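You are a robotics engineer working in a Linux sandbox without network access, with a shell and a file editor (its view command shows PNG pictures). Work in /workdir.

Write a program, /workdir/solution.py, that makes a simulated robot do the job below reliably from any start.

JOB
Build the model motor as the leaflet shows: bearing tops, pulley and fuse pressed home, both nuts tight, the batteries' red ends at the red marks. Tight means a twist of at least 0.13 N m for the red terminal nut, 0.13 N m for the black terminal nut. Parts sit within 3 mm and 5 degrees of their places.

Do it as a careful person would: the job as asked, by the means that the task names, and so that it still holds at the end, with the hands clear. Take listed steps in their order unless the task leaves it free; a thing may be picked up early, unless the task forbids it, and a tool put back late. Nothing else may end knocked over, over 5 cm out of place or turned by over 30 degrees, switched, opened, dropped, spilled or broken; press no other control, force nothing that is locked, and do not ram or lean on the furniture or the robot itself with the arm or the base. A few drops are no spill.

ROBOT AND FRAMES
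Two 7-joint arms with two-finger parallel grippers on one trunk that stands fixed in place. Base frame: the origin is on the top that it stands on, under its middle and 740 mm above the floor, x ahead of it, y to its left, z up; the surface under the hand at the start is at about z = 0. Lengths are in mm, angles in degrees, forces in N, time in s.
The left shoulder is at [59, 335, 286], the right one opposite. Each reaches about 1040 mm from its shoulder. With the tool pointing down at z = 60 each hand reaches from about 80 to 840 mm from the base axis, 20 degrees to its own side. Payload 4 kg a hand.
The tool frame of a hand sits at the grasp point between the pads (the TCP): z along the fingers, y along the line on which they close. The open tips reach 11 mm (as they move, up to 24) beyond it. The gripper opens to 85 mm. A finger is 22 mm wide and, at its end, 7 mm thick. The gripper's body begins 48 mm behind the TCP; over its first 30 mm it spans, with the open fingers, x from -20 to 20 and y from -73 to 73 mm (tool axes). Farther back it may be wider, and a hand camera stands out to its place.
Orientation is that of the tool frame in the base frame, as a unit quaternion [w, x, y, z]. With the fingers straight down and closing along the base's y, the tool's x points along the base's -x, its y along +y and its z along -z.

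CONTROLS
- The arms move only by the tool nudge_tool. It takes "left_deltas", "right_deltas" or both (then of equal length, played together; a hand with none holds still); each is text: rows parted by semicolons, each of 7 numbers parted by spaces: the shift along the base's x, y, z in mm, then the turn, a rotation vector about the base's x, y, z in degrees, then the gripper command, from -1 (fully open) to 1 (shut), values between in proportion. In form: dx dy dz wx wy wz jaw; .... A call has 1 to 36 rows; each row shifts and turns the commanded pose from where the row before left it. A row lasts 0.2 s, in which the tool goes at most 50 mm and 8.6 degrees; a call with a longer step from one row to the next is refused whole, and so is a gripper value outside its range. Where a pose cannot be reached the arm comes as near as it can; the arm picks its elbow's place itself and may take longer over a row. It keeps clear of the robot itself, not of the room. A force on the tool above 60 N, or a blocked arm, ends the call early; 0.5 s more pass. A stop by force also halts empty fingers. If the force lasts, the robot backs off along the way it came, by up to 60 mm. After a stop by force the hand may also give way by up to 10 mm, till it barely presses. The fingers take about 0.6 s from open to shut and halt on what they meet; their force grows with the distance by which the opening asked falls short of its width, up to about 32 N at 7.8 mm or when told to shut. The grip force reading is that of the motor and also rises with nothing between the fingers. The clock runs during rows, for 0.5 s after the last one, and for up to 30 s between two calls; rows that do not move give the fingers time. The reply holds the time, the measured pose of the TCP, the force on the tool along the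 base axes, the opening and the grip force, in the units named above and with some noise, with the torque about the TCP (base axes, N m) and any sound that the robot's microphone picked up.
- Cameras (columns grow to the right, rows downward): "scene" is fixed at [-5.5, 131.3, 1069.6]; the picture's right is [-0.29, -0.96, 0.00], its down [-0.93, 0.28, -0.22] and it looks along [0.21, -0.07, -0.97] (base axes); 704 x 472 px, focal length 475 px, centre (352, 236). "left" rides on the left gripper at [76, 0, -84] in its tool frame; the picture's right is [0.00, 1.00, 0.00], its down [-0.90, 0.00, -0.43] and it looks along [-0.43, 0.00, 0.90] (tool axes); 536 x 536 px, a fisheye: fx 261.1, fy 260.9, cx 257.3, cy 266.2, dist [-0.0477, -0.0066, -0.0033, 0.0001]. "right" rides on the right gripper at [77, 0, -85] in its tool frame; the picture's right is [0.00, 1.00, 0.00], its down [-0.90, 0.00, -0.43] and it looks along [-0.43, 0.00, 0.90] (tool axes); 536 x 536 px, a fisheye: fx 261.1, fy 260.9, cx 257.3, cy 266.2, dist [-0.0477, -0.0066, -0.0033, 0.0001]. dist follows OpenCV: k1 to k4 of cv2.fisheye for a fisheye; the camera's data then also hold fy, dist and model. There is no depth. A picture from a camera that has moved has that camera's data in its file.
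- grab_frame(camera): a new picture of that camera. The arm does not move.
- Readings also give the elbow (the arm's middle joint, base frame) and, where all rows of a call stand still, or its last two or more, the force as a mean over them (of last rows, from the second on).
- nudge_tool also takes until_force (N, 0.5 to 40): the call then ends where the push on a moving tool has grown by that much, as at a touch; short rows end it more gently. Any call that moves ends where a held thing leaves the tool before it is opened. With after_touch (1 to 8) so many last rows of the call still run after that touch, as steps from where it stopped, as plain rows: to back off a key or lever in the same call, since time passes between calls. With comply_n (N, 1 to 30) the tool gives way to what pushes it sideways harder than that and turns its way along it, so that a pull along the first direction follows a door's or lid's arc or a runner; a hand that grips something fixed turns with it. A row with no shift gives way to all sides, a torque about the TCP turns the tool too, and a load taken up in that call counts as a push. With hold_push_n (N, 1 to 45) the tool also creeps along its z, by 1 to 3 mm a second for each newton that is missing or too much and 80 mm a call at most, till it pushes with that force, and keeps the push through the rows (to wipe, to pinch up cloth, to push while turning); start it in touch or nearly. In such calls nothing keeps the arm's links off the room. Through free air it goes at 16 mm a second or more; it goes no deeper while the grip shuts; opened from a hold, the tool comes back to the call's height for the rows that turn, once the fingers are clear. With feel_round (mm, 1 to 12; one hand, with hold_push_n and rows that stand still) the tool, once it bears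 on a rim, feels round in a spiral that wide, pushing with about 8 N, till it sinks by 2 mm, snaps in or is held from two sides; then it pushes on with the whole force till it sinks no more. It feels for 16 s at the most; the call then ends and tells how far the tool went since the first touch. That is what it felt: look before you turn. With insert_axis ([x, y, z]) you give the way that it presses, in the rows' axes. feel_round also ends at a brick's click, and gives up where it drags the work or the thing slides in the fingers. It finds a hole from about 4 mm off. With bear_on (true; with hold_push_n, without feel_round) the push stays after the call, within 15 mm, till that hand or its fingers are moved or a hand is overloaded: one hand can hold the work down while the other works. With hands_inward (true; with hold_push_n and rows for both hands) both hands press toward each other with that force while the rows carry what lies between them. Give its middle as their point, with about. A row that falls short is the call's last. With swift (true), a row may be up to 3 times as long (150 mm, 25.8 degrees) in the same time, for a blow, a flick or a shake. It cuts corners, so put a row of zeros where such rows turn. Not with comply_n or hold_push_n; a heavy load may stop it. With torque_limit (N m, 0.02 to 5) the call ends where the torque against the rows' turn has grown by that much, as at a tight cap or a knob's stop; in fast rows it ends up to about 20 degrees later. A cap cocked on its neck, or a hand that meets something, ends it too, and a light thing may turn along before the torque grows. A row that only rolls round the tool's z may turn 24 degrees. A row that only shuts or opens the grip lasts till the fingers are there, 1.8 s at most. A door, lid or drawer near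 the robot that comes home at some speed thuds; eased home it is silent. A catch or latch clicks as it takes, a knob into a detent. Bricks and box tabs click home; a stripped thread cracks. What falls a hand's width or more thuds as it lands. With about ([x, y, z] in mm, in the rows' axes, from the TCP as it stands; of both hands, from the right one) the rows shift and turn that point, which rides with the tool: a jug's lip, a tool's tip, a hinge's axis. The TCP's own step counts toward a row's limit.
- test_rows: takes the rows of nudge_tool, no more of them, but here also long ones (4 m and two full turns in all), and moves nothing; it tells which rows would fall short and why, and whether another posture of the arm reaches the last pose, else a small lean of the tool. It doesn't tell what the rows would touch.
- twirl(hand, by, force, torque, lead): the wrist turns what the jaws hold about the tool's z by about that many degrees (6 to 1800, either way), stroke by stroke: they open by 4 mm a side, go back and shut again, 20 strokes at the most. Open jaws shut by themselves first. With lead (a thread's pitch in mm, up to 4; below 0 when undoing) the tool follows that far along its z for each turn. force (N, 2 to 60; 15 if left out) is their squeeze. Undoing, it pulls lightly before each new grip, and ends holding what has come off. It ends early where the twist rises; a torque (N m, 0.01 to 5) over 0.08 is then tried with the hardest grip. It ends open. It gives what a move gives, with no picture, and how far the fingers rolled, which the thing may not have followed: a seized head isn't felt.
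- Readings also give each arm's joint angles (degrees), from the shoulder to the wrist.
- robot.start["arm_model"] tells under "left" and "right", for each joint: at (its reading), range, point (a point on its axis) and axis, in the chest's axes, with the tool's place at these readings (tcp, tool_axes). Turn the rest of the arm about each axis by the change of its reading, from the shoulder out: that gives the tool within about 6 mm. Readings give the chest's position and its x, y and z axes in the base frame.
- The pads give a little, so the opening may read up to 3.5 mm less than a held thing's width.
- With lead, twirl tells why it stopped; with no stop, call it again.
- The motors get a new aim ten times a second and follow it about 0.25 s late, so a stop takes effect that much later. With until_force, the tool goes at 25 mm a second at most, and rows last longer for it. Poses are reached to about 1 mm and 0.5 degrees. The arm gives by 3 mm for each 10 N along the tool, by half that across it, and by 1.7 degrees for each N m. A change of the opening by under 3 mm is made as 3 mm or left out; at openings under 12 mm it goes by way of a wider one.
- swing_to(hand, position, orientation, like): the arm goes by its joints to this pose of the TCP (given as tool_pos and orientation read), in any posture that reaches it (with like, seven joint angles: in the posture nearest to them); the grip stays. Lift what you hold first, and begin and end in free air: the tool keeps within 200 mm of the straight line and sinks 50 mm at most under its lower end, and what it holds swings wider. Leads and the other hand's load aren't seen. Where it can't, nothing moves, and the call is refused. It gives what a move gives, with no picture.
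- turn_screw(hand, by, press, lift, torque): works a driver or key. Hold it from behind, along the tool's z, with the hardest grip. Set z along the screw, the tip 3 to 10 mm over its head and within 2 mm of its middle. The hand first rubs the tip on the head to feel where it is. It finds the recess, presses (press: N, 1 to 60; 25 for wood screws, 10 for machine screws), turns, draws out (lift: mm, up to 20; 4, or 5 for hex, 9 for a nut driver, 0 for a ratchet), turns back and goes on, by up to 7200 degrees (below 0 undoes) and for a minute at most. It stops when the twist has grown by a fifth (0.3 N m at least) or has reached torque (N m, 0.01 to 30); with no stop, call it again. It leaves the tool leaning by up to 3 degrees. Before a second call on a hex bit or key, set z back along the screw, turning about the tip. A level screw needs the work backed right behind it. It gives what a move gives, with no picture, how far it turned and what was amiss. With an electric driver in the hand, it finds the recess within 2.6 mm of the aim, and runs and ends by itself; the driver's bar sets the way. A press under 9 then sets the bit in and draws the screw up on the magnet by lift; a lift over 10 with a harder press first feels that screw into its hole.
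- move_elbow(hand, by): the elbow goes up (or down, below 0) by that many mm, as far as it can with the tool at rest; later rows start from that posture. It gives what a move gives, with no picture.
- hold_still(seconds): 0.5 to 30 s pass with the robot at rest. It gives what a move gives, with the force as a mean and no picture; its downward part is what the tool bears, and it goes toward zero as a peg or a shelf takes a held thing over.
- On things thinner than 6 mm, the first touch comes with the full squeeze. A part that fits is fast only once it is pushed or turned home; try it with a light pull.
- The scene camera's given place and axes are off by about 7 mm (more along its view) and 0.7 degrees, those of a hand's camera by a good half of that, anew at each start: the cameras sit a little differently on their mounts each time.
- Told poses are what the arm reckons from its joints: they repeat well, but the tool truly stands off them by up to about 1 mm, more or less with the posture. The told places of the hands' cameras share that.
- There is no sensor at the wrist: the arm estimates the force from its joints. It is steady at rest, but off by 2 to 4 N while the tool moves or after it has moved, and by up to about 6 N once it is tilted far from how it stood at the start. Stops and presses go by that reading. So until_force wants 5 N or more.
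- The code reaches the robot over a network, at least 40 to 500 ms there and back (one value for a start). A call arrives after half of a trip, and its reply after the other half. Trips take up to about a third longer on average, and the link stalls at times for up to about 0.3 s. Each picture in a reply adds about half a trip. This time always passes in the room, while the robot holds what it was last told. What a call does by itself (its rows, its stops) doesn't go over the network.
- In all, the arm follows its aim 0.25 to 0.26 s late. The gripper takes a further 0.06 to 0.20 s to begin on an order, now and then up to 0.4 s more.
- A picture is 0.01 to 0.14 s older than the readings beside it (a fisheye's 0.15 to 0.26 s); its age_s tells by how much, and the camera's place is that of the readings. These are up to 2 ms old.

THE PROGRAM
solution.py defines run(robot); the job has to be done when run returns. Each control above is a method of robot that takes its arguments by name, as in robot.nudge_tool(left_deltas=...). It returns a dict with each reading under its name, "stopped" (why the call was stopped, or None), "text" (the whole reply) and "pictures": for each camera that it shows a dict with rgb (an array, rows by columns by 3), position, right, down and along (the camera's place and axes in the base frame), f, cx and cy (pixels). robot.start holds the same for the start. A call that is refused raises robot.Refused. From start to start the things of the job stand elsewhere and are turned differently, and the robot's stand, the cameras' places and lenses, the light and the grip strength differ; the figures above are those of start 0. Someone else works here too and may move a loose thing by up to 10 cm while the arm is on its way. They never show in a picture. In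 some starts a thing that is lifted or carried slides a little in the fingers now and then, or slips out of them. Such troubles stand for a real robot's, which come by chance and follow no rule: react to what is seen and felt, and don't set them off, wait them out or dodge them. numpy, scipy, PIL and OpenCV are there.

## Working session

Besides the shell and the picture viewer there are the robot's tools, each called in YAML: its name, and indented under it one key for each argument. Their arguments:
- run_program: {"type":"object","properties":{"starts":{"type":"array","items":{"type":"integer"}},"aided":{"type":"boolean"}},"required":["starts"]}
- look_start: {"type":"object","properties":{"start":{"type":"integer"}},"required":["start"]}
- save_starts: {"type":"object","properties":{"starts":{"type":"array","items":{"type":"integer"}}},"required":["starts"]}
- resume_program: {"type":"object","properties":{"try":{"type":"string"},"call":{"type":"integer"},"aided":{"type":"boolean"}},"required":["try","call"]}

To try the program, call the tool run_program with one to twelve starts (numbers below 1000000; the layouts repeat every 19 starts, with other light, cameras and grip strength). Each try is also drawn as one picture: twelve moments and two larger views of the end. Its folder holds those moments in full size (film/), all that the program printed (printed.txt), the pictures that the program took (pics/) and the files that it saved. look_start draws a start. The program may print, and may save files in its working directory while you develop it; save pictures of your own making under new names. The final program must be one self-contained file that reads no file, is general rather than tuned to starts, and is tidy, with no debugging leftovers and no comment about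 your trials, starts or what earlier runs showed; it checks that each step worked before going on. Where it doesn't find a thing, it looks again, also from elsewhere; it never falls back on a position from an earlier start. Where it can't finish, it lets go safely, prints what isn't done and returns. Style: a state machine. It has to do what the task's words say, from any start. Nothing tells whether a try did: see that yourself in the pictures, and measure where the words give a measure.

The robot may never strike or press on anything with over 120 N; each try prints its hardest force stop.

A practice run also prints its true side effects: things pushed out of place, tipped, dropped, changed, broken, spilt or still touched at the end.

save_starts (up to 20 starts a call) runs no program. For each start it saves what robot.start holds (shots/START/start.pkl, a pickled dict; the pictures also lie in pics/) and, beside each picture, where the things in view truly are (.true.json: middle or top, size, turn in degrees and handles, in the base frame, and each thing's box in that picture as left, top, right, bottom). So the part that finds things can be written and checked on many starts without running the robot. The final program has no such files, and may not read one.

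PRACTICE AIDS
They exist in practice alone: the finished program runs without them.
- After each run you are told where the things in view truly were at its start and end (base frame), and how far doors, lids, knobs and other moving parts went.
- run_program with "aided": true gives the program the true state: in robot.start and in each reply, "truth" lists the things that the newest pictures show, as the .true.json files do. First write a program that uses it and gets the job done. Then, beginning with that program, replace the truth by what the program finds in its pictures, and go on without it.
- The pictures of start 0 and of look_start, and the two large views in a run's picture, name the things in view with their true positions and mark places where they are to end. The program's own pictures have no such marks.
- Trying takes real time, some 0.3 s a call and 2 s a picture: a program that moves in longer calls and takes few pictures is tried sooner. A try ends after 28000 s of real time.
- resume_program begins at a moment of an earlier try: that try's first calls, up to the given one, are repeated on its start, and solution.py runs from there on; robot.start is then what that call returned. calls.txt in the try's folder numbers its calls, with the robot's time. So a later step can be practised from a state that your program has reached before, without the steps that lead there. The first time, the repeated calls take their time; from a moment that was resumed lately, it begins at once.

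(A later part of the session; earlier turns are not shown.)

run_program:
  starts: [122,123,124,125,126,127,128,129]
  aided: true

```text
start 122: the program ran to its end; ended at 2403 s after 1083 calls; force stops 0; side effects: none; picture: runs/038_start122/film.png
truly, at the start (base frame, mm): motor base middle [302.0, -133.0, 34.0], turned -11.0 degrees; steel yoke middle [433.0, 78.0, 28.0], turned -90.0 degrees; red magnet middle [431.0, 154.0, 20.0], turned 44.0 degrees; blue magnet middle [380.0, 212.0, 20.0], turned 110.0 degrees; bearing post middle [310.0, 17.0, 27.0], turned 112.0 degrees; bearing post middle [339.0, -246.0, 12.0], turned -127.0 degrees; wound armature middle [443.0, -382.0, 29.0], turned -97.0 degrees; brush holder middle [284.0, -310.0, 29.0], turned -90.0 degrees; brush holder middle [308.0, -447.0, 29.0], turned 72.0 degrees; fat green battery middle [275.0, 175.0, 18.0], turned -90.0 degrees; fat green battery middle [100.0, 77.0, 13.0], turned -163.0 degrees; bearing top middle [369.0, 162.0, 11.0], turned -4.0 degrees; bearing top middle [381.0, -336.0, 11.0], turned 67.0 degrees; orange pulley middle [375.0, -435.0, 12.0], turned -90.0 degrees; red terminal nut middle [288.0, -405.0, 12.0], turned 11.0 degrees; black terminal nut middle [244.0, -467.0, 12.0], turned -160.0 degrees
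truly, at the end (base frame, mm): motor base middle [302.0, -127.0, 34.0], turned -9.0 degrees; steel yoke middle [282.0, -98.0, 37.0], turned 171.0 degrees; red magnet middle [287.0, -70.0, 58.0], turned -9.0 degrees; blue magnet middle [278.0, -125.0, 58.0], turned 171.0 degrees; bearing post middle [245.0, -92.0, 41.0], turned 171.0 degrees; bearing post middle [367.0, -111.0, 41.0], turned 171.0 degrees; wound armature middle [313.0, -103.0, 58.0], turned -8.0 degrees; brush holder middle [342.0, -81.0, 38.0], turned -10.0 degrees; brush holder middle [334.0, -133.0, 38.0], turned 169.0 degrees; fat green battery middle [226.0, -166.0, 27.0], turned -9.0 degrees; fat green battery middle [287.0, -179.0, 27.0], turned -9.0 degrees; bearing top middle [245.0, -92.0, 68.0], turned 171.0 degrees; bearing top middle [367.0, -111.0, 68.0], turned -9.0 degrees; orange pulley middle [384.0, -114.0, 58.0], turned -99.0 degrees; red terminal nut middle [343.0, -71.0, 69.0], turned 42.0 degrees; black terminal nut middle [332.0, -142.0, 69.0], turned -113.0 degrees
front post: the fingers did not close on the part
front post: the part is not where it was
The motor is built.

start 123: the program ran to its end; ended at 2509 s after 1041 calls; force stops 0; side effects: none; picture: runs/038_start123/film.png
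truly, at the start (base frame, mm): motor base middle [327.0, 15.0, 34.0], turned -99.0 degrees; steel yoke middle [433.0, 228.0, 28.0], turned -90.0 degrees; red magnet middle [288.0, 384.0, 20.0], turned 155.0 degrees; blue magnet middle [505.0, 317.0, 15.0], turned 81.0 degrees; bearing post middle [305.0, 269.0, 31.0], turned -21.0 degrees; bearing post middle [347.0, -160.0, 32.0], turned -90.0 degrees; wound armature middle [443.0, -232.0, 29.0], turned -98.0 degrees; brush holder middle [303.0, -281.0, 29.0], turned 129.0 degrees; brush holder middle [283.0, -215.0, 29.0], turned -90.0 degrees; fat green battery middle [275.0, 325.0, 18.0], turned -90.0 degrees; fat green battery middle [250.0, 286.0, 18.0], turned -179.0 degrees; bearing top middle [382.0, 282.0, 11.0], turned 129.0 degrees; bearing top middle [349.0, -229.0, 11.0], turned 71.0 degrees; orange pulley middle [375.0, -285.0, 12.0], turned -90.0 degrees; red terminal nut middle [296.0, -352.0, 9.0], turned -149.0 degrees; black terminal nut middle [242.0, -315.0, 12.0], turned 43.0 degrees
truly, at the end (base frame, mm): motor base middle [326.0, 16.0, 34.0], turned -99.0 degrees; steel yoke middle [355.0, 35.0, 37.0], turned 81.0 degrees; red magnet middle [383.0, 31.0, 58.0], turned 81.0 degrees; blue magnet middle [328.0, 40.0, 58.0], turned -98.0 degrees; bearing post middle [361.0, 73.0, 41.0], turned 81.0 degrees; bearing post middle [342.0, -50.0, 41.0], turned -99.0 degrees; wound armature middle [350.0, 5.0, 58.0], turned -98.0 degrees; brush holder middle [373.0, -24.0, 38.0], turned -99.0 degrees; brush holder middle [320.0, -16.0, 38.0], turned 81.0 degrees; fat green battery middle [277.0, 28.0, 27.0], turned -99.0 degrees; fat green battery middle [286.0, 90.0, 27.0], turned -99.0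 degrees; bearing top middle [361.0, 73.0, 68.0], turned -99.0 degrees; bearing top middle [342.0, -50.0, 67.0], turned 81.0 degrees; orange pulley middle [340.0, -67.0, 58.0], turned -9.0 degrees; red terminal nut middle [382.0, -25.0, 69.0], turned -58.0 degrees; black terminal nut middle [311.0, -14.0, 69.0], turned 59.0 degrees
front bearing top: the left arm was stopped (left hand): the held thing left the tool; the commanded pose is now the measured one
fuse: a finger met something on its way down
fuse: a finger met something on its way down
fuse: a finger met something on its way down
fuse: there is no way to take the part
The motor is built.

start 124: the program ran to its end; ended at 1882 s after 834 calls; force stops 0; side effects: none; picture: runs/038_start124/film.png
truly, at the start (base frame, mm): motor base middle [333.0, 44.0, 34.0], turned -99.0 degrees; steel yoke middle [435.0, 218.0, 28.0], turned 96.0 degrees; red magnet middle [338.0, 250.0, 20.0], turned 71.0 degrees; blue magnet middle [314.0, 293.0, 20.0], turned 153.0 degrees; bearing post middle [486.0, 342.0, 31.0], turned -3.0 degrees; bearing post middle [315.0, -105.0, 26.0], turned -103.0 degrees; wound armature middle [443.0, -232.0, 29.0], turned -96.0 degrees; brush holder middle [283.0, -160.0, 29.0], turned -90.0 degrees; brush holder middle [283.0, -215.0, 29.0], turned -90.0 degrees; fat green battery middle [157.0, 209.0, 13.0], turned 38.0 degrees; fat green battery middle [275.0, 238.0, 18.0], turned -90.0 degrees; bearing top middle [361.0, 305.0, 11.0], turned -96.0 degrees; bearing top middle [347.0, -212.0, 11.0], turned -90.0 degrees; orange pulley middle [383.0, -317.0, 12.0], turned -68.0 degrees; red terminal nut middle [328.0, -265.0, 12.0], turned -170.0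 degrees; black terminal nut middle [230.0, -304.0, 12.0], turned -134.0 degrees
truly, at the end (base frame, mm): motor base middle [324.0, 46.0, 34.0], turned -101.0 degrees; steel yoke middle [355.0, 65.0, 37.0], turned -101.0 degrees; red magnet middle [382.0, 59.0, 58.0], turned -101.0 degrees; blue magnet middle [327.0, 70.0, 58.0], turned -101.0 degrees; bearing post middle [338.0, -20.0, 41.0], turned -101.0 degrees; bearing post middle [362.0, 102.0, 41.0], turned -101.0 degrees; wound armature middle [349.0, 34.0, 58.0], turned -109.0 degrees; brush holder middle [370.0, 4.0, 38.0], turned -101.0 degrees; brush holder middle [318.0, 14.0, 38.0], turned 76.0 degrees; fat green battery middle [274.0, 62.0, 27.0], turned -101.0 degrees; fat green battery middle [288.0, 123.0, 27.0], turned -101.0 degrees; bearing top middle [362.0, 102.0, 68.0], turned 79.0 degrees; bearing top middle [338.0, -20.0, 68.0], turned -101.0 degrees; orange pulley middle [334.0, -37.0, 58.0], turned -11.0 degrees; red terminal nut middle [379.0, 3.0, 69.0], turned -5.0 degrees; black terminal nut middle [308.0, 17.0, 69.0], turned -67.0 degrees
The motor is built.

start 125: the program ran to its end; ended at 3092 s after 1242 calls; force stops 0; side effects: none; picture: runs/038_start125/film.png
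truly, at the start (base frame, mm): motor base middle [222.0, -18.0, 34.0], turned -62.0 degrees; steel yoke middle [376.0, 190.0, 28.0], turned -89.0 degrees; red magnet middle [321.0, 324.0, 20.0], turned -93.0 degrees; blue magnet middle [319.0, 201.0, 20.0], turned -89.0 degrees; bearing post middle [456.0, 244.0, 26.0], turned -177.0 degrees; bearing post middle [344.0, -255.0, 31.0], turned 25.0 degrees; wound armature middle [393.0, -282.0, 29.0], turned -97.0 degrees; brush holder middle [233.0, -210.0, 29.0], turned -90.0 degrees; brush holder middle [234.0, -265.0, 29.0], turned -90.0 degrees; fat green battery middle [204.0, 334.0, 18.0], turned -141.0 degrees; fat green battery middle [100.0, 237.0, 13.0], turned -71.0 degrees; bearing top middle [296.0, 259.0, 11.0], turned -179.0 degrees; bearing top middle [276.0, -307.0, 11.0], turned -11.0 degrees; orange pulley middle [325.0, -323.0, 12.0], turned -44.0 degrees; red terminal nut middle [257.0, -356.0, 12.0], turned -1.0 degrees; black terminal nut middle [232.0, -400.0, 9.0], turned 12.0 degrees
truly, at the end (base frame, mm): motor base middle [222.0, -19.0, 34.0], turned -62.0 degrees; steel yoke middle [234.0, 15.0, 37.0], turned 118.0 degrees; red magnet middle [259.0, 28.0, 58.0], turned 117.0 degrees; blue magnet middle [209.0, 2.0, 58.0], turned 117.0 degrees; bearing post middle [274.0, -61.0, 41.0], turned -62.0 degrees; bearing post middle [216.0, 49.0, 41.0], turned 118.0 degrees; wound armature middle [248.0, -12.0, 58.0], turned -67.0 degrees; brush holder middle [237.0, -47.0, 38.0], turned 118.0 degrees; brush holder middle [284.0, -22.0, 38.0], turned -62.0 degrees; fat green battery middle [145.0, 18.0, 27.0], turned -62.0 degrees; fat green battery middle [174.0, -38.0, 27.0], turned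 -63.0 degrees; bearing top middle [216.0, 49.0, 68.0], turned 118.0 degrees; bearing top middle [274.0, -61.0, 68.0], turned -62.0 degrees; orange pulley middle [282.0, -76.0, 58.0], turned -152.0 degrees; red terminal nut middle [292.0, -18.0, 69.0], turned 11.0 degrees; black terminal nut middle [228.0, -52.0, 69.0], turned -24.0 degrees
armature: the right arm was stopped in row 1 (right hand): the held thing left the tool; the commanded pose is now the measured one
pulley: the right arm was stopped (right hand): the held thing left the tool; the commanded pose is now the measured one
red nut: the left arm was stopped (left hand): the held thing left the tool; the commanded pose is now the measured one
black nut: the right arm was stopped (right hand): the held thing left the tool; the commanded pose is now the measured one
black nut: the part would not go in
fuse: the part would not go in
The motor is built.

start 126: the program ran to its end; ended at 2599 s after 995 calls; force stops 0; side effects: none; picture: runs/038_start126/film.png
truly, at the start (base frame, mm): motor base middle [281.0, 60.0, 34.0], turned 14.0 degrees; steel yoke middle [444.0, 279.0, 28.0], turned -3.0 degrees; red magnet middle [397.0, 429.0, 20.0], turned 64.0 degrees; blue magnet middle [313.0, 278.0, 20.0], turned -39.0 degrees; bearing post middle [382.0, 291.0, 31.0], turned -36.0 degrees; bearing post middle [390.0, -113.0, 31.0], turned 8.0 degrees; wound armature middle [443.0, -182.0, 29.0], turned -96.0 degrees; brush holder middle [446.0, -51.0, 8.0], turned -125.0 degrees; brush holder middle [283.0, -165.0, 29.0], turned -90.0 degrees; fat green battery middle [246.0, 360.0, 18.0], turned -92.0 degrees; fat green battery middle [153.0, 425.0, 13.0], turned 113.0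 degrees; bearing top middle [318.0, 372.0, 11.0], turned 179.0 degrees; bearing top middle [374.0, -174.0, 11.0], turned -93.0 degrees; orange pulley middle [361.0, -269.0, 12.0], turned -106.0 degrees; red terminal nut middle [310.0, -225.0, 12.0], turned -90.0 degrees; black terminal nut middle [168.0, -197.0, 7.0], turned 69.0 degrees
truly, at the end (base frame, mm): motor base middle [280.0, 61.0, 34.0], turned 14.0 degrees; steel yoke middle [250.0, 81.0, 37.0], turned -166.0 degrees; red magnet middle [243.0, 108.0, 58.0], turned 13.0 degrees; blue magnet middle [257.0, 53.0, 58.0], turned -167.0 degrees; bearing post middle [334.0, 101.0, 41.0], turned 14.0 degrees; bearing post middle [214.0, 71.0, 41.0], turned 14.0 degrees; wound armature middle [280.0, 88.0, 58.0], turned 11.0 degrees; brush holder middle [311.0, 68.0, 38.0], turned -166.0 degrees; brush holder middle [298.0, 120.0, 38.0], turned 14.0 degrees; fat green battery middle [227.0, -6.0, 27.0], turned 13.0 degrees; fat green battery middle [287.0, 10.0, 27.0], turned 14.0 degrees; bearing top middle [334.0, 101.0, 68.0], turned 14.0 degrees; bearing top middle [214.0, 71.0, 68.0], turned 14.0 degrees; orange pulley middle [351.0, 105.0, 58.0], turned -76.0 degrees; red terminal nut middle [296.0, 129.0, 69.0], turned 172.0 degrees; black terminal nut middle [314.0, 59.0, 69.0], turned -42.0 degrees
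red magnet: the left arm was stopped (left hand): the held thing left the tool; the commanded pose is now the measured one
front battery: the left arm was stopped in row 4 (left hand): the held thing left the tool; the commanded pose is now the measured one
The motor is built.

start 127: the program ran to its end; ended at 2864 s after 1355 calls; force stops 0; side effects: none; picture: runs/038_start127/film.png
truly, at the start (base frame, mm): motor base middle [283.0, -87.0, 34.0], turned -88.0 degrees; steel yoke middle [433.0, 128.0, 28.0], turned -90.0 degrees; red magnet middle [324.0, 259.0, 20.0], turned 100.0 degrees; blue magnet middle [342.0, 208.0, 20.0], turned -14.0 degrees; bearing post middle [416.0, 181.0, 31.0], turned -166.0 degrees; bearing post middle [393.0, -344.0, 31.0], turned -65.0 degrees; wound armature middle [443.0, -332.0, 29.0], turned -137.0 degrees; brush holder middle [284.0, -260.0, 29.0], turned -90.0 degrees; brush holder middle [284.0, -315.0, 29.0], turned -90.0 degrees; fat green battery middle [53.0, 240.0, 13.0], turned 157.0 degrees; fat green battery middle [275.0, 138.0, 18.0], turned -90.0 degrees; bearing top middle [312.0, 159.0, 11.0], turned 3.0 degrees; bearing top middle [347.0, -312.0, 11.0], turned -90.0 degrees; orange pulley middle [348.0, -388.0, 12.0], turned -99.0 degrees; red terminal nut middle [323.0, -522.0, 9.0], turned -89.0 degrees; black terminal nut middle [204.0, -450.0, 7.0], turned 158.0 degrees
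truly, at the end (base frame, mm): motor base middle [283.0, -87.0, 34.0], turned -88.0 degrees; steel yoke middle [309.0, -62.0, 37.0], turned 92.0 degrees; red magnet middle [336.0, -61.0, 58.0], turned -88.0 degrees; blue magnet middle [281.0, -63.0, 58.0], turned 92.0 degrees; bearing post middle [312.0, -148.0, 41.0], turned 92.0 degrees; bearing post middle [307.0, -24.0, 41.0], turned 92.0 degrees; wound armature middle [310.0, -92.0, 58.0], turned -90.0 degrees; brush holder middle [337.0, -117.0, 38.0], turned -88.0 degrees; brush holder middle [284.0, -119.0, 38.0], turned 92.0 degrees; fat green battery middle [229.0, -83.0, 27.0], turned -88.0 degrees; fat green battery middle [227.0, -21.0, 27.0], turned -87.0 degrees; bearing top middle [307.0, -24.0, 68.0], turned 93.0 degrees; bearing top middle [312.0, -148.0, 68.0], turned -88.0 degrees; orange pulley middle [312.0, -165.0, 58.0], turned -178.0 degrees; red terminal nut middle [347.0, -117.0, 69.0], turned -134.0 degrees; black terminal nut middle [275.0, -120.0, 69.0], turned 48.0 degrees
fuse: the part would not go in
fuse: the part would not go in
fuse: the part would not go in
The motor is built.

start 128: the program ran to its end; ended at 2326 s after 1061 calls; force stops 0; side effects: none; picture: runs/038_start128/film.png
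truly, at the start (base frame, mm): motor base middle [279.0, -8.0, 34.0], turned -14.0 degrees; steel yoke middle [392.0, 183.0, 28.0], turned -33.0 degrees; red magnet middle [405.0, 265.0, 20.0], turned -90.0 degrees; blue magnet middle [429.0, 323.0, 20.0], turned -117.0 degrees; bearing post middle [322.0, 242.0, 31.0], turned 114.0 degrees; bearing post middle [331.0, -202.0, 31.0], turned -68.0 degrees; wound armature middle [393.0, -282.0, 29.0], turned -97.0 degrees; brush holder middle [233.0, -210.0, 29.0], turned -90.0 degrees; brush holder middle [361.0, -398.0, 24.0], turned 115.0 degrees; fat green battery middle [14.0, 193.0, 13.0], turned 26.0 degrees; fat green battery middle [59.0, 126.0, 13.0], turned 174.0 degrees; bearing top middle [261.0, 209.0, 11.0], turned 173.0 degrees; bearing top middle [297.0, -262.0, 11.0], turned -90.0 degrees; orange pulley middle [325.0, -335.0, 12.0], turned -90.0 degrees; red terminal nut middle [243.0, -360.0, 12.0], turned 156.0 degrees; black terminal nut middle [195.0, -309.0, 12.0], turned -67.0 degrees
truly, at the end (base frame, mm): motor base middle [280.0, -7.0, 34.0], turned -14.0 degrees; steel yoke middle [263.0, 24.0, 37.0], turned 166.0 degrees; red magnet middle [270.0, 51.0, 58.0], turned 166.0 degrees; blue magnet middle [256.0, -3.0, 58.0], turned -13.0 degrees; bearing post middle [226.0, 34.0, 41.0], turned -14.0 degrees; bearing post middle [346.0, 3.0, 41.0], turned 166.0 degrees; wound armature middle [293.0, 17.0, 58.0], turned -104.0 degrees; brush holder middle [310.0, -15.0, 38.0], turned 167.0 degrees; brush holder middle [324.0, 36.0, 38.0], turned -14.0 degrees; fat green battery middle [200.0, -42.0, 27.0], turned -14.0 degrees; fat green battery middle [261.0, -57.0, 27.0], turned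 -14.0 degrees; bearing top middle [226.0, 34.0, 68.0], turned -15.0 degrees; bearing top middle [346.0, 3.0, 68.0], turned 166.0 degrees; orange pulley middle [363.0, -2.0, 58.0], turned -104.0 degrees; red terminal nut middle [326.0, 45.0, 69.0], turned 9.0 degrees; black terminal nut middle [308.0, -25.0, 69.0], turned -5.0 degrees
armature: the right arm was stopped (right hand): the held thing left the tool; the commanded pose is now the measured one
armature: the right arm was stopped in row 4 (right hand): the held thing left the tool; the commanded pose is now the measured one
fuse: the left arm was stopped in row 4 (left hand): the held thing left the tool; the commanded pose is now the measured one
fuse: the left arm was stopped (left hand): the held thing left the tool; the commanded pose is now the measured one
The motor is built.

start 129: the program ran to its end; ended at 3008 s after 1376 calls; force stops 0; side effects: none; picture: runs/038_start129/film.png
truly, at the start (base frame, mm): motor base middle [280.0, 38.0, 34.0], turned -96.0 degrees; steel yoke middle [383.0, 228.0, 28.0], turned -90.0 degrees; red magnet middle [376.0, 279.0, 20.0], turned -119.0 degrees; blue magnet middle [340.0, 305.0, 20.0], turned -88.0 degrees; bearing post middle [297.0, 220.0, 32.0], turned -90.0 degrees; bearing post middle [349.0, -208.0, 31.0], turned -161.0 degrees; wound armature middle [393.0, -232.0, 29.0], turned -98.0 degrees; brush holder middle [233.0, -160.0, 29.0], turned -90.0 degrees; brush holder middle [282.0, -272.0, 29.0], turned -3.0 degrees; fat green battery middle [186.0, 334.0, 18.0], turned -104.0 degrees; fat green battery middle [111.0, 237.0, 13.0], turned -71.0 degrees; bearing top middle [273.0, 260.0, 11.0], turned -31.0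 degrees; bearing top middle [296.0, -231.0, 11.0], turned -105.0 degrees; orange pulley middle [325.0, -285.0, 12.0], turned -90.0 degrees; red terminal nut middle [284.0, -282.0, 12.0], turned -95.0 degrees; black terminal nut middle [236.0, -282.0, 12.0], turned 37.0 degrees
truly, at the end (base frame, mm): motor base middle [277.0, 39.0, 34.0], turned -97.0 degrees; steel yoke middle [306.0, 59.0, 37.0], turned 83.0 degrees; red magnet middle [333.0, 55.0, 58.0], turned 83.0 degrees; blue magnet middle [278.0, 62.0, 58.0], turned -97.0 degrees; bearing post middle [310.0, 97.0, 41.0], turned -97.0 degrees; bearing post middle [295.0, -26.0, 41.0], turned -97.0 degrees; wound armature middle [302.0, 28.0, 58.0], turned -123.0 degrees; brush holder middle [272.0, 7.0, 38.0], turned 83.0 degrees; brush holder middle [325.0, 0.0, 38.0], turned -97.0 degrees; fat green battery middle [186.0, 334.0, 18.0], turned -104.0 degrees; fat green battery middle [111.0, 237.0, 13.0], turned -71.0 degrees; bearing top middle [310.0, 97.0, 68.0], turned -98.0 degrees; bearing top middle [295.0, -26.0, 68.0], turned 83.0 degrees; orange pulley middle [293.0, -44.0, 58.0], turned -7.0 degrees; red terminal nut middle [334.0, -1.0, 69.0], turned 63.0 degrees; black terminal nut middle [263.0, 8.0, 69.0], turned -86.0 degrees
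red nut: the part has not been found
fuse: no grasp is good enough
fuse: no grasp is good enough
fuse: no grasp is good enough
fuse: no grasp is good enough
fuse: no grasp is good enough
fuse: no grasp is good enough
fuse: no grasp is good enough
fuse: no grasp is good enough
fuse: no grasp is good enough
fuse: no grasp is good enough
Not done: fuse, rear battery, front battery
```

```bash
cd /workdir && ./sl 038_start129 fuse "colour|steady|base|first|stop|inhand|hold" | cut -c1-170 | head -150
```

```text
823 check black nut [(0.49, 0.1), (0.51, 1.4), (0.49, 0.8), (0.59, 2.7), (0.57, 2.3), (0.55, 2.0), (0.56, 1.4)] [ 0.1 -0.1 -0. ]
837 refind (0.83, ([375. , 375. , 7.9]), ([1., 2.]), 4.5)
837 plan left 2.64 18.8 33 [15, 15] [ 0. 24.2 4.7] STAGE
843 refind (0.83, ([375. , 375. , 7.9]), ([0.1, 1.8]), 4.5)
843 == pick fuse
847 touched [-0.8 -0.2 1.7] 6.44 4.80
849 closed 19.2 18.8 [-0.6 -0.4 0.8]
851 grasp 0.91 [ 0.08 0.26 -0. ]
852 == set_down fuse
858 set 0.06
877 refind (0.87, ([144.7, 92.3, 3. ]), ([0.8, 1.5]), -0.3)
877 plan right 1.98 18.8 33 [0, 0] [ 0. -22.5 6.1] STAGE
884 refind (0.87, ([144.7, 92.3, 2.9]), ([0.1, 1.5]), -0.4)
884 == pick fuse
888 touched [0.3 0.1 2.3] 6.87 -0.33
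890 closed 18.7 18.8 [0.6 0.2 1.6]
892 grasp 0.58 [0.53 0.56 0.01]
893 == set_down fuse
899 set -0.05
918 refind (0.93, ([138.2, 20.3, 3.1]), ([1.1, 1. ]), -0.1)
918 plan right 1.98 18.8 33 [0, 0] [ 0. 22.5 6.1] STAGE
924 refind (0.93, ([138.2, 20.3, 3.1]), ([0.2, 0.8]), -0.0)
924 == pick fuse
928 touched [1. 0.3 2.6] 7.07 -0.48
930 closed 18.7 18.8 [0.8 0.4 1.6]
932 grasp 0.62 [-0.63 0.49 -0. ]
933 == set_down fuse
939 set 0.12
958 refind (1.02, ([144.4, 93.1, 3. ]), ([1.2, 1. ]), -0.1)
958 plan right 1.98 18.8 33 [0, 0] [ 0. -22.5 6.1] STAGE
964 refind (1.02, ([144.4, 93.1, 3. ]), ([0. , 0.9]), -0.1)
964 == pick fuse
968 touched [ 0.8 -0.2 2.3] 6.85 -0.34
970 closed 18.7 18.8 [ 1.3 -0.1 1.4]
972 grasp 0.64 [-0.34 0.48 0.01]
973 == set_down fuse
980 set -0.19
999 refind (0.94, ([138.3, 22.9, 3.5]), ([1.2, 0.3]), 0.4)
999 plan right 1.98 18.8 33 [0, 0] [ 0. 22.5 6.1] STAGE
1005 refind (0.94, ([138.3, 22.9, 3.5]), ([0.4, 0.5]), 0.4)
1005 == pick fuse
1009 touched [-0.3 -0.4 2.8] 7.31 -0.70
1011 closed 19.2 18.8 [-0.2 -0.5 1.6]
1013 grasp 0.58 [-0.59 0.54 -0. ]
1015 == set_down fuse
1021 set 0.14
1039 refind (0.94, ([144.4, 96.1, 2.8]), ([0.8, 1.8]), -0.6)
1039 plan right 1.98 18.8 33 [0, 0] [ 0. -22.5 6.1] STAGE
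1045 refind (0.94, ([144.4, 96.1, 2.8]), ([0.1, 1.8]), -0.6)
1045 == pick fuse
1049 touched [0.3 0.3 2.5] 7.08 -0.66
1051 closed 18.7 18.8 [0.4 0.4 1.3]
1053 grasp 0.64 [-0.63 0.5 0. ]
1054 == set_down fuse
1060 set 0.07
1079 refind (0.95, ([138.7, 24.1, 3. ]), ([1.4, 2.4]), -0.5)
1079 plan right 1.98 18.8 33 [0, 0] [ 0. -22.5 6.1] STAGE
1086 refind (0.95, ([138.7, 24.1, 3. ]), ([0.1, 2.1]), -0.5)
1086 == pick fuse
1090 touched [0.8 0.3 2.3] 6.77 -0.27
1092 closed 19.2 18.8 [0.6 0.6 1.5]
1094 grasp 0.6 [-0.83 0.52 0. ]
1095 == set_down fuse
1101 set -0.20
1119 refind (0.91, ([144. , 96. , 3.4]), ([1.5, 1.3]), 0.3)
1119 plan right 1.98 18.8 33 [0, 0] [ 0. 22.5 6.1] STAGE
1125 refind (0.91, ([144. , 96. , 3.4]), ([0.4, 0.8]), 0.3)
1125 == pick fuse
1129 touched [-0. -0.1 2.5] 7.00 -0.45
1131 closed 19.2 18.8 [-0. 0.1 1.5]
1133 grasp 0.81 [-1.04 0.53 0.01]
1134 == set_down fuse
1140 set 0.11
1158 refind (0.96, ([138.6, 23.5, 3. ]), ([0.9, 2. ]), -0.4)
1158 plan right 1.98 18.8 33 [0, 0] [ 0. -22.5 6.1] STAGE
1164 refind (0.96, ([138.6, 23.5, 3. ]), ([0.1, 2. ]), -0.4)
1164 == pick fuse
1168 touched [ 0.4 -0.2 2.5] 7.05 -0.50
1170 closed 18.7 18.8 [ 0.6 -0.2 1.3]
1172 grasp 0.6 [-0.6 0.48 -0. ]
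1173 == set_down fuse
1179 set -0.17
1198 refind (0.99, ([142.4, 96.5, 3. ]), ([1.2, 2.3]), -0.2)
1198 plan right 1.98 18.8 33 [0, 0] [ 0. 22.5 6.1] STAGE
1204 refind (0.99, ([142.4, 96.5, 3. ]), ([0.1, 2.5]), -0.2)
1204 == pick fuse
1208 touched [-0.1 -0.4 2.6] 7.09 -0.48
1210 closed 19.2 18.8 [-0.1 -0.4 1.5]
1212 grasp 0.6 [-0.7 0.61 -0. ]
1213 == set_down fuse
1219 set -0.08
1238 refind (0.95, ([138.6, 24.2, 3.7]), ([1.3, 1.4]), 0.4)
1238 TROUBLE no grasp is good enough
1253 refind (0.95, ([138.7, 24.2, 3.2]), ([0.2, 0.7]), 0.1)
1253 TROUBLE no grasp is good enough
1268 refind (0.98, ([138.8, 24.3, 3.2]), ([0.2, 1. ]), 0.0)
1268 TROUBLE no grasp is good enough
1283 refind (0.95, ([138.6, 24.1, 3.2]), ([0.3, 0.5]), 0.1)
1283 TROUBLE no grasp is good enough
1298 refind (0.97, ([138.6, 24.2, 3.3]), ([0.3, 0.8]), 0.2)
1298 TROUBLE no grasp is good enough
1313 refind (0.94, ([138.5, 24.2, 3.1]), ([0.1, 0.4]), 0.1)
1313 TROUBLE no grasp is good enough
1329 refind (0.98, ([138.6, 24.3, 3. ]), ([0.2, 1.4]), -0.3)
1329 TROUBLE no grasp is good enough
1344 refind (0.96, ([138.7, 24.2, 3.4]), ([0.4, 0.3]), 0.3)
1344 TROUBLE no grasp is good enough
1359 refind (0.97, ([138.6, 24.3, 2.9]), ([0.2, 1.6]), -0.5)
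1359 TROUBLE no grasp is good enough
1374 refind (0.94, ([138.7, 24.3, 2.8]), ([0.1, 1.6]), -0.6)
1374 TROUBLE no grasp is good enough
1374 == finish fuse
```

```bash
cd /workdir && grep -E "^\[(837|877|918|958|1198) " runs/038_start129/log.txt | cut -c1-150; cat src/h_room.py
```

```text
[837 980s] refind (0.83, array([375. , 375. ,   7.9]), array([1., 2.]), 4.5)
[837 980s] steady [(0.79, 4.4), (0.82, 5.0)]
[837 980s] == prepare fuse
[837 981s] first 0.0 None
[837 1009s] plan left 2.64 18.8 33 [15, 15] [ 0.  24.2  4.7] STAGE
[837 1009s] == approach fuse
[877 1042s] refind (0.87, array([144.7,  92.3,   3. ]), array([0.8, 1.5]), -0.3)
[877 1042s] steady [(0.69, -0.4), (0.71, -0.0)]
[877 1042s] == prepare fuse
[877 1042s] first 0.0 None
[877 1067s] plan right 1.98 18.8 33 [0, 0] [  0.  -22.5   6.1] STAGE
[877 1067s] == approach fuse
[918 1096s] refind (0.93, array([138.2,  20.3,   3.1]), array([1.1, 1. ]), -0.1)
[918 1097s] steady [(0.77, -0.1), (0.76, 0.0)]
[918 1097s] == prepare fuse
[918 1100s] first 0.0 None
[918 1134s] plan right 1.98 18.8 33 [0, 0] [ 0.  22.5  6.1] STAGE
[918 1134s] == approach fuse
[958 1166s] refind (1.02, array([144.4,  93.1,   3. ]), array([1.2, 1. ]), -0.1)
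[958 1166s] steady [(0.86, -0.2), (0.87, 0.0)]
[958 1166s] == prepare fuse
[958 1168s] first 0.0 None
[958 1197s] plan right 1.98 18.8 33 [0, 0] [  0.  -22.5   6.1] STAGE
[958 1197s] == approach fuse
[1198 1464s] refind (0.99, array([142.4,  96.5,   3. ]), array([1.2, 2.3]), -0.2)
[1198 1464s] steady [(0.81, -0.3), (0.82, 0.0)]
[1198 1464s] == prepare fuse
[1198 1464s] first 0.0 None
[1198 1484s] plan right 1.98 18.8 33 [0, 0] [ 0.  22.5  6.1] STAGE
[1198 1484s] == approach fuse


# ---------------------------------------------------------------------------
# Finding postures and ways that keep clear of the room
# ---------------------------------------------------------------------------

SWIVELS = np.array([0, 20, -20, 40, -40, 65, -65])
TRAVEL_HEIGHT, OWN_SPACE = 115.0, 570.0
LEAFLET_HALF, LEAFLET_LEAN = 210.0, 24.0
MAST = np.array([(-0.2 * z, 0, z, 55 if z < 100 else 27) for z in range(20, 700, 45)], float)
SIGHT = turn(EY, -12) @ EZ


class Room:
    """The large obstacles: the table, the leaflet, the camera mast and the arms themselves."""

    def __init__(self, arms):
        self.arms = arms
        self.leaflet, self.leaflet_half = pose((445, 0, 0), turn(EY, LEAFLET_LEAN)), 1000.0
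        self.sides, self.back = [-OWN_SPACE, OWN_SPACE], 620.0
        pedestals = [(*arm.kinematics.shoulder[:2], z, 50) for arm in arms for z in range(0, 300, 35)]
        self.fixed = np.vstack([MAST, pedestals])
        self.unreached = {arm: np.zeros((0, 7)) for arm in arms}

    def measure(self, views):
        """Find the table's edges and the leaflet's foot in the pictures."""
        grid = Grid((80, -1000), (760, 1000), 4)
        table, weights = grid.mosaic(views, 0, lambda v: v.likeness("table"))
        plain = cv2.morphologyEx(((table > 0.6) & (weights > 1e-3)).astype(np.uint8), cv2.MORPH_OPEN, np.ones((3, 3)))
        ys, xs = grid.places[0, plain.sum(0) > 12, 1], grid.places[plain.sum(1) > 12, 0, 0]
        if len(xs) and len(ys):
            self.sides = [min(ys[0] + 15, -OWN_SPACE), max(ys[-1] - 15, OWN_SPACE)]
            self.back = max(xs[-1] - 15, self.back)
        paper = grid.mosaic(views, 0, lambda v: v.likeness("cream"))[0] - table
        best, kernel = 0.6, Grid((-80, -260), (80, 260), grid.cell)
        for yaw in range(-12, 13):
            across, along, _ = np.moveaxis(kernel.points(0) @ turn(EZ, yaw), 2, 0)
            sheet = (across > 0) & (across < 20) & (np.abs(along) < LEAFLET_HALF)
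            around = (np.abs(across) < 20) & (np.abs(along) < LEAFLET_HALF + 30) & ~sheet
            match = cv2.filter2D(paper, -1, sheet / sheet.sum() - around / around.sum())
            match[(grid.places[..., 0] < 400) | (grid.places[..., 0] > self.back - 60)] = 0
            if match.max() > best:
                best, foot = match.max(), grid.points(0).reshape(-1, 3)[match.argmax()]
                self.leaflet = pose(foot, turn(EZ, yaw) @ turn(EY, LEAFLET_LEAN))
                self.leaflet_half = LEAFLET_HALF + 15

    def leeway(self, points):
        """How far points are from the leaflet and the walls."""
        local = apply(inverse(self.leaflet), points)
        leaflet = np.maximum(-local[..., 0], np.abs(local[..., 1]) - self.leaflet_half)
        walls_apart = np.minimum(points[..., 1] - self.sides[0], self.sides[1] - points[..., 1])
        return np.minimum(np.minimum(leaflet, walls_apart), self.back - points[..., 0])

    def other(self, arm):
        return self.arms[1 - self.arms.index(arm)]

    @lru_cache(None)
    def parked(self, arm):
        """Tool pose and joint angles of an arm that waits at its side."""
        out = OWN_SPACE - 100 - abs(arm.kinematics.shoulder[1])
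        place = arm.kinematics.shoulder * (1, 1, 0) + (np.sqrt(300 ** 2 - out ** 2), out * arm.side, 330)
        tool = pose(place, downward(180))
        return tool, arm.kinematics.postures(tool, 0)[0]

    def clearance(self, arm, joints, other_joints=None):
        """For each row of joint angles, the least distance to the large obstacles."""
        other = self.other(arm)
        centres, radii = arm.spheres(joints)
        theirs, their_radii = other.spheres(self.parked(other)[1] if other_joints is None else other_joints)
        least = np.minimum((self.leeway(centres) - radii).min(1), (centres[:, 13:, 2] - radii[13:] - 40).min(1))
        for mine, balls in ((slice(None, -5), self.fixed), (slice(None), np.column_stack([theirs[0], their_radii]))):
            distances = cdist(centres[:, mine].reshape(-1, 3), balls[:, :3]) - balls[:, 3]
            least = np.minimum(least, (distances.min(1).reshape(len(centres), -1) - radii[mine]).min(1))
        return least

    def strain(self, arm, joints, other_joints=None):
        """A cost for postures near a joint's limit or an obstacle, with a straight elbow or wrist, with
        the wrist bent back and aside, behind the mast, or like one to which no way was found; inf if unusable."""
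        slack = arm.kinematics.slack(joints).min(1)
        clear = self.clearance(arm, joints, other_joints)
        cost = (2 * np.maximum(1 - slack / 15, 0) + np.maximum(1 - clear / 40, 0) * 2
                + np.maximum(1 - np.abs(joints[:, [1, 5]]).max(1) / 25, 0)
                + np.maximum(1 - np.abs(joints[:, 5]) / 15, 0) * 0.7 + np.maximum(1 - joints[:, 3] / 45, 0) * 4
                + (joints[:, 5] < 10) * np.maximum(np.abs(joints[:, 4]) - 50, 0) / 25
                + np.maximum(joints[:, 0] - 105, 0) / 10
                + 4 * (cdist(joints, self.unreached[arm], "chebyshev") < 30).sum(1))
        return np.where((slack > 3) & (clear > 6), cost, np.inf)

    def raised(self, arm, tool):
        return shifted(tool, EZ * max(TRAVEL_HEIGHT - arm.lowest(tool), 0))

    def postures(self, arm, tools, other_joints=None):
        """For each tool pose the best joint angles and their cost; the way up from it counts too."""
        highs = np.repeat([self.raised(arm, tool) for tool in tools], len(SWIVELS), 0)
        swivels = np.tile(SWIVELS, len(tools))
        joints = arm.kinematics.postures(np.repeat(tools, len(SWIVELS), 0), swivels)
        cost = np.full(len(joints), np.inf)
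        good = np.flatnonzero(np.isfinite(joints).all(1))
        if len(good):
            cost[good] = self.strain(arm, joints[good], other_joints) + np.abs(swivels[good]) / 90
            good = np.flatnonzero(np.isfinite(cost))
        if len(good):
            high, error = arm.kinematics.follow(joints[good], highs[good], 4)
            cost[good] += np.where(error < 1, 0.3 * self.strain(arm, high, other_joints), np.inf)
        best = cost.reshape(len(tools), -1).argmin(1) + np.arange(len(tools)) * len(SWIVELS)
        return joints[best], cost[best]

    def can_back(self, arm, joints, tool, distance):
        """Whether the arm, in about this posture, reaches a pose and one further back along the fingers."""
        joints, error = arm.kinematics.follow([joints, joints], [tool, backed(tool, distance)], 4)
        return error.max() < 1 and np.isfinite(self.strain(arm, joints)).all()

    def swing_is_clear(self, arm, start, end):
        path = np.linspace(start, end, 25)
        tools = arm.kinematics.forward(path)[0]
        places = tools[:, :3, 3]
        clear = self.clearance(arm, path, self.other(arm).joints)
        at_ends = clear[[0, -1]].min()
        return (min(arm.lowest(tool) for tool in tools) > TRAVEL_HEIGHT - 15
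                and clear.min() > min(18, at_ends - 0.3 * abs(at_ends) - 1)
                and places[:, 2].min() > places[[0, -1], 2].min() - 40
                and np.linalg.norm(places - np.linspace(places[0], places[-1], 25), axis=1).max() < 180)

    def ways(self, arm, start, end):
        """Chains of postures that lead from start to end, the shorter ones first."""
        yield [end]
        if start[5] < 0:
            for lift in (10, 0, 18, 25, 35):
                yield [start + (0, -lift, 0, 0, 0, 22 - start[5], 0), end]
        tools = arm.kinematics.forward([start, end])[0]
        middle = arm.kinematics.forward((start + end) / 2)[0][0]
        places = [middle[:3, 3], tools[:, :3, 3].mean(0), *tools[:, :3, 3],
                  arm.kinematics.shoulder + (280, -60 * arm.side, -80)]
        for rise, place, rotation in itertools.product((40, 120, 220), places, (middle, tools[0], tools[1])):
            via, cost = self.postures(arm, [pose(place + EZ * rise, rotation[:3, :3])], self.other(arm).joints)
            if np.isfinite(cost[0]):
                yield [via[0], end]
        chance, folded = np.random.default_rng(0), np.array([0, -1, 0, 1, 0, 0, 0])
        for spread in np.linspace(5, 40, 400):
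            vias = np.linspace(start, end, 6)[[1, 4]] + spread * (chance.normal(size=(2, 7)) + folded)
            if (self.strain(arm, vias, self.other(arm).joints) < 1.5).all():
                yield [*vias, end]

    def swing(self, arm, joints):
        """Swing from where the arm is in free air to a posture in free air; failing that, from nearer home."""
        for _ in range(3):
            start = arm.joints
            clear = (way for way in self.ways(arm, start, joints)
                     if all(self.swing_is_clear(arm, a, b) for a, b in zip([arm.joints] + way, way)))
            for way in itertools.islice(clear, 5):
                with suppress(Refusal):
                    for via in way:
                        arm.swing(arm.kinematics.forward(via)[0][0], via)
                    return
            if np.abs(arm.joints - start).max() > 5 or not self.draw_back(arm):
                break
        self.unreached[arm] = np.vstack([self.unreached[arm], joints])
        raise Refusal(f"there is no free way for the {arm.name} arm")

    def draw_back(self, arm):
        """Slide a raised hand a little way toward its parking place; tells whether there was room to."""
        way = self.parked(arm)[0][:3, 3] - arm.tool[:3, 3]
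        tool = self.raised(arm, shifted(arm.tool, 60 * unit(way) + 20 * EZ))
        joints, error = arm.kinematics.follow(arm.joints, tool, 5)
        free = error[0] < 1 and np.isfinite(self.strain(arm, joints, self.other(arm).joints)[0])
        trace('draw back', free)
        if free:
            arm.slide(tool)
        return free

    def rise(self, arm):
        """Lift a hand to the travel height; where its joints give out, the tool is turned more upright."""
        for share in (0, 0.4, 1):
            with suppress(Overreach):
                if arm.lowest(arm.tool) < TRAVEL_HEIGHT - 2:
                    arm.slide(self.raised(arm, uprighted(arm.tool, share)))
                return
        raise Trouble(f"the {arm.name} hand cannot be lifted")

    def is_parked(self, arm):
        return gap(arm.tool, self.parked(arm)[0])[0] < 10

    def park(self, arm):
        if not self.is_parked(arm):
            self.rise(arm)
            self.swing(arm, self.parked(arm)[1])

    def travel(self, arm, tool, joints, alone=True):
        """Up, across and down to a tool pose, with the other arm out of the way."""
        if alone:
            self.park(self.other(arm))
        self.rise(arm)
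        self.swing(arm, arm.kinematics.follow(joints, self.raised(arm, tool), 5)[0][0])
        if arm.lowest(tool) < TRAVEL_HEIGHT - 2:
            arm.slide(tool)

    def viewpoints(self, arm, point, distance, rotations):
        """(cost, tool pose, joint angles) for each way to look at a point, the cheapest first."""
        tools = [pose(point - rotation @ (distance * SIGHT + arm.mount[:3, 3]), rotation) for rotation in rotations]
        joints, costs = self.postures(arm, tools)
        found = [(cost + np.abs(q - arm.joints).max() / 150 + slope(-tool[:3, :3] @ SIGHT) / 20, tool, q)
                 for cost, tool, q in zip(costs, tools, joints) if np.isfinite(cost)]
        return sorted(found, key=lambda entry: entry[0])
```

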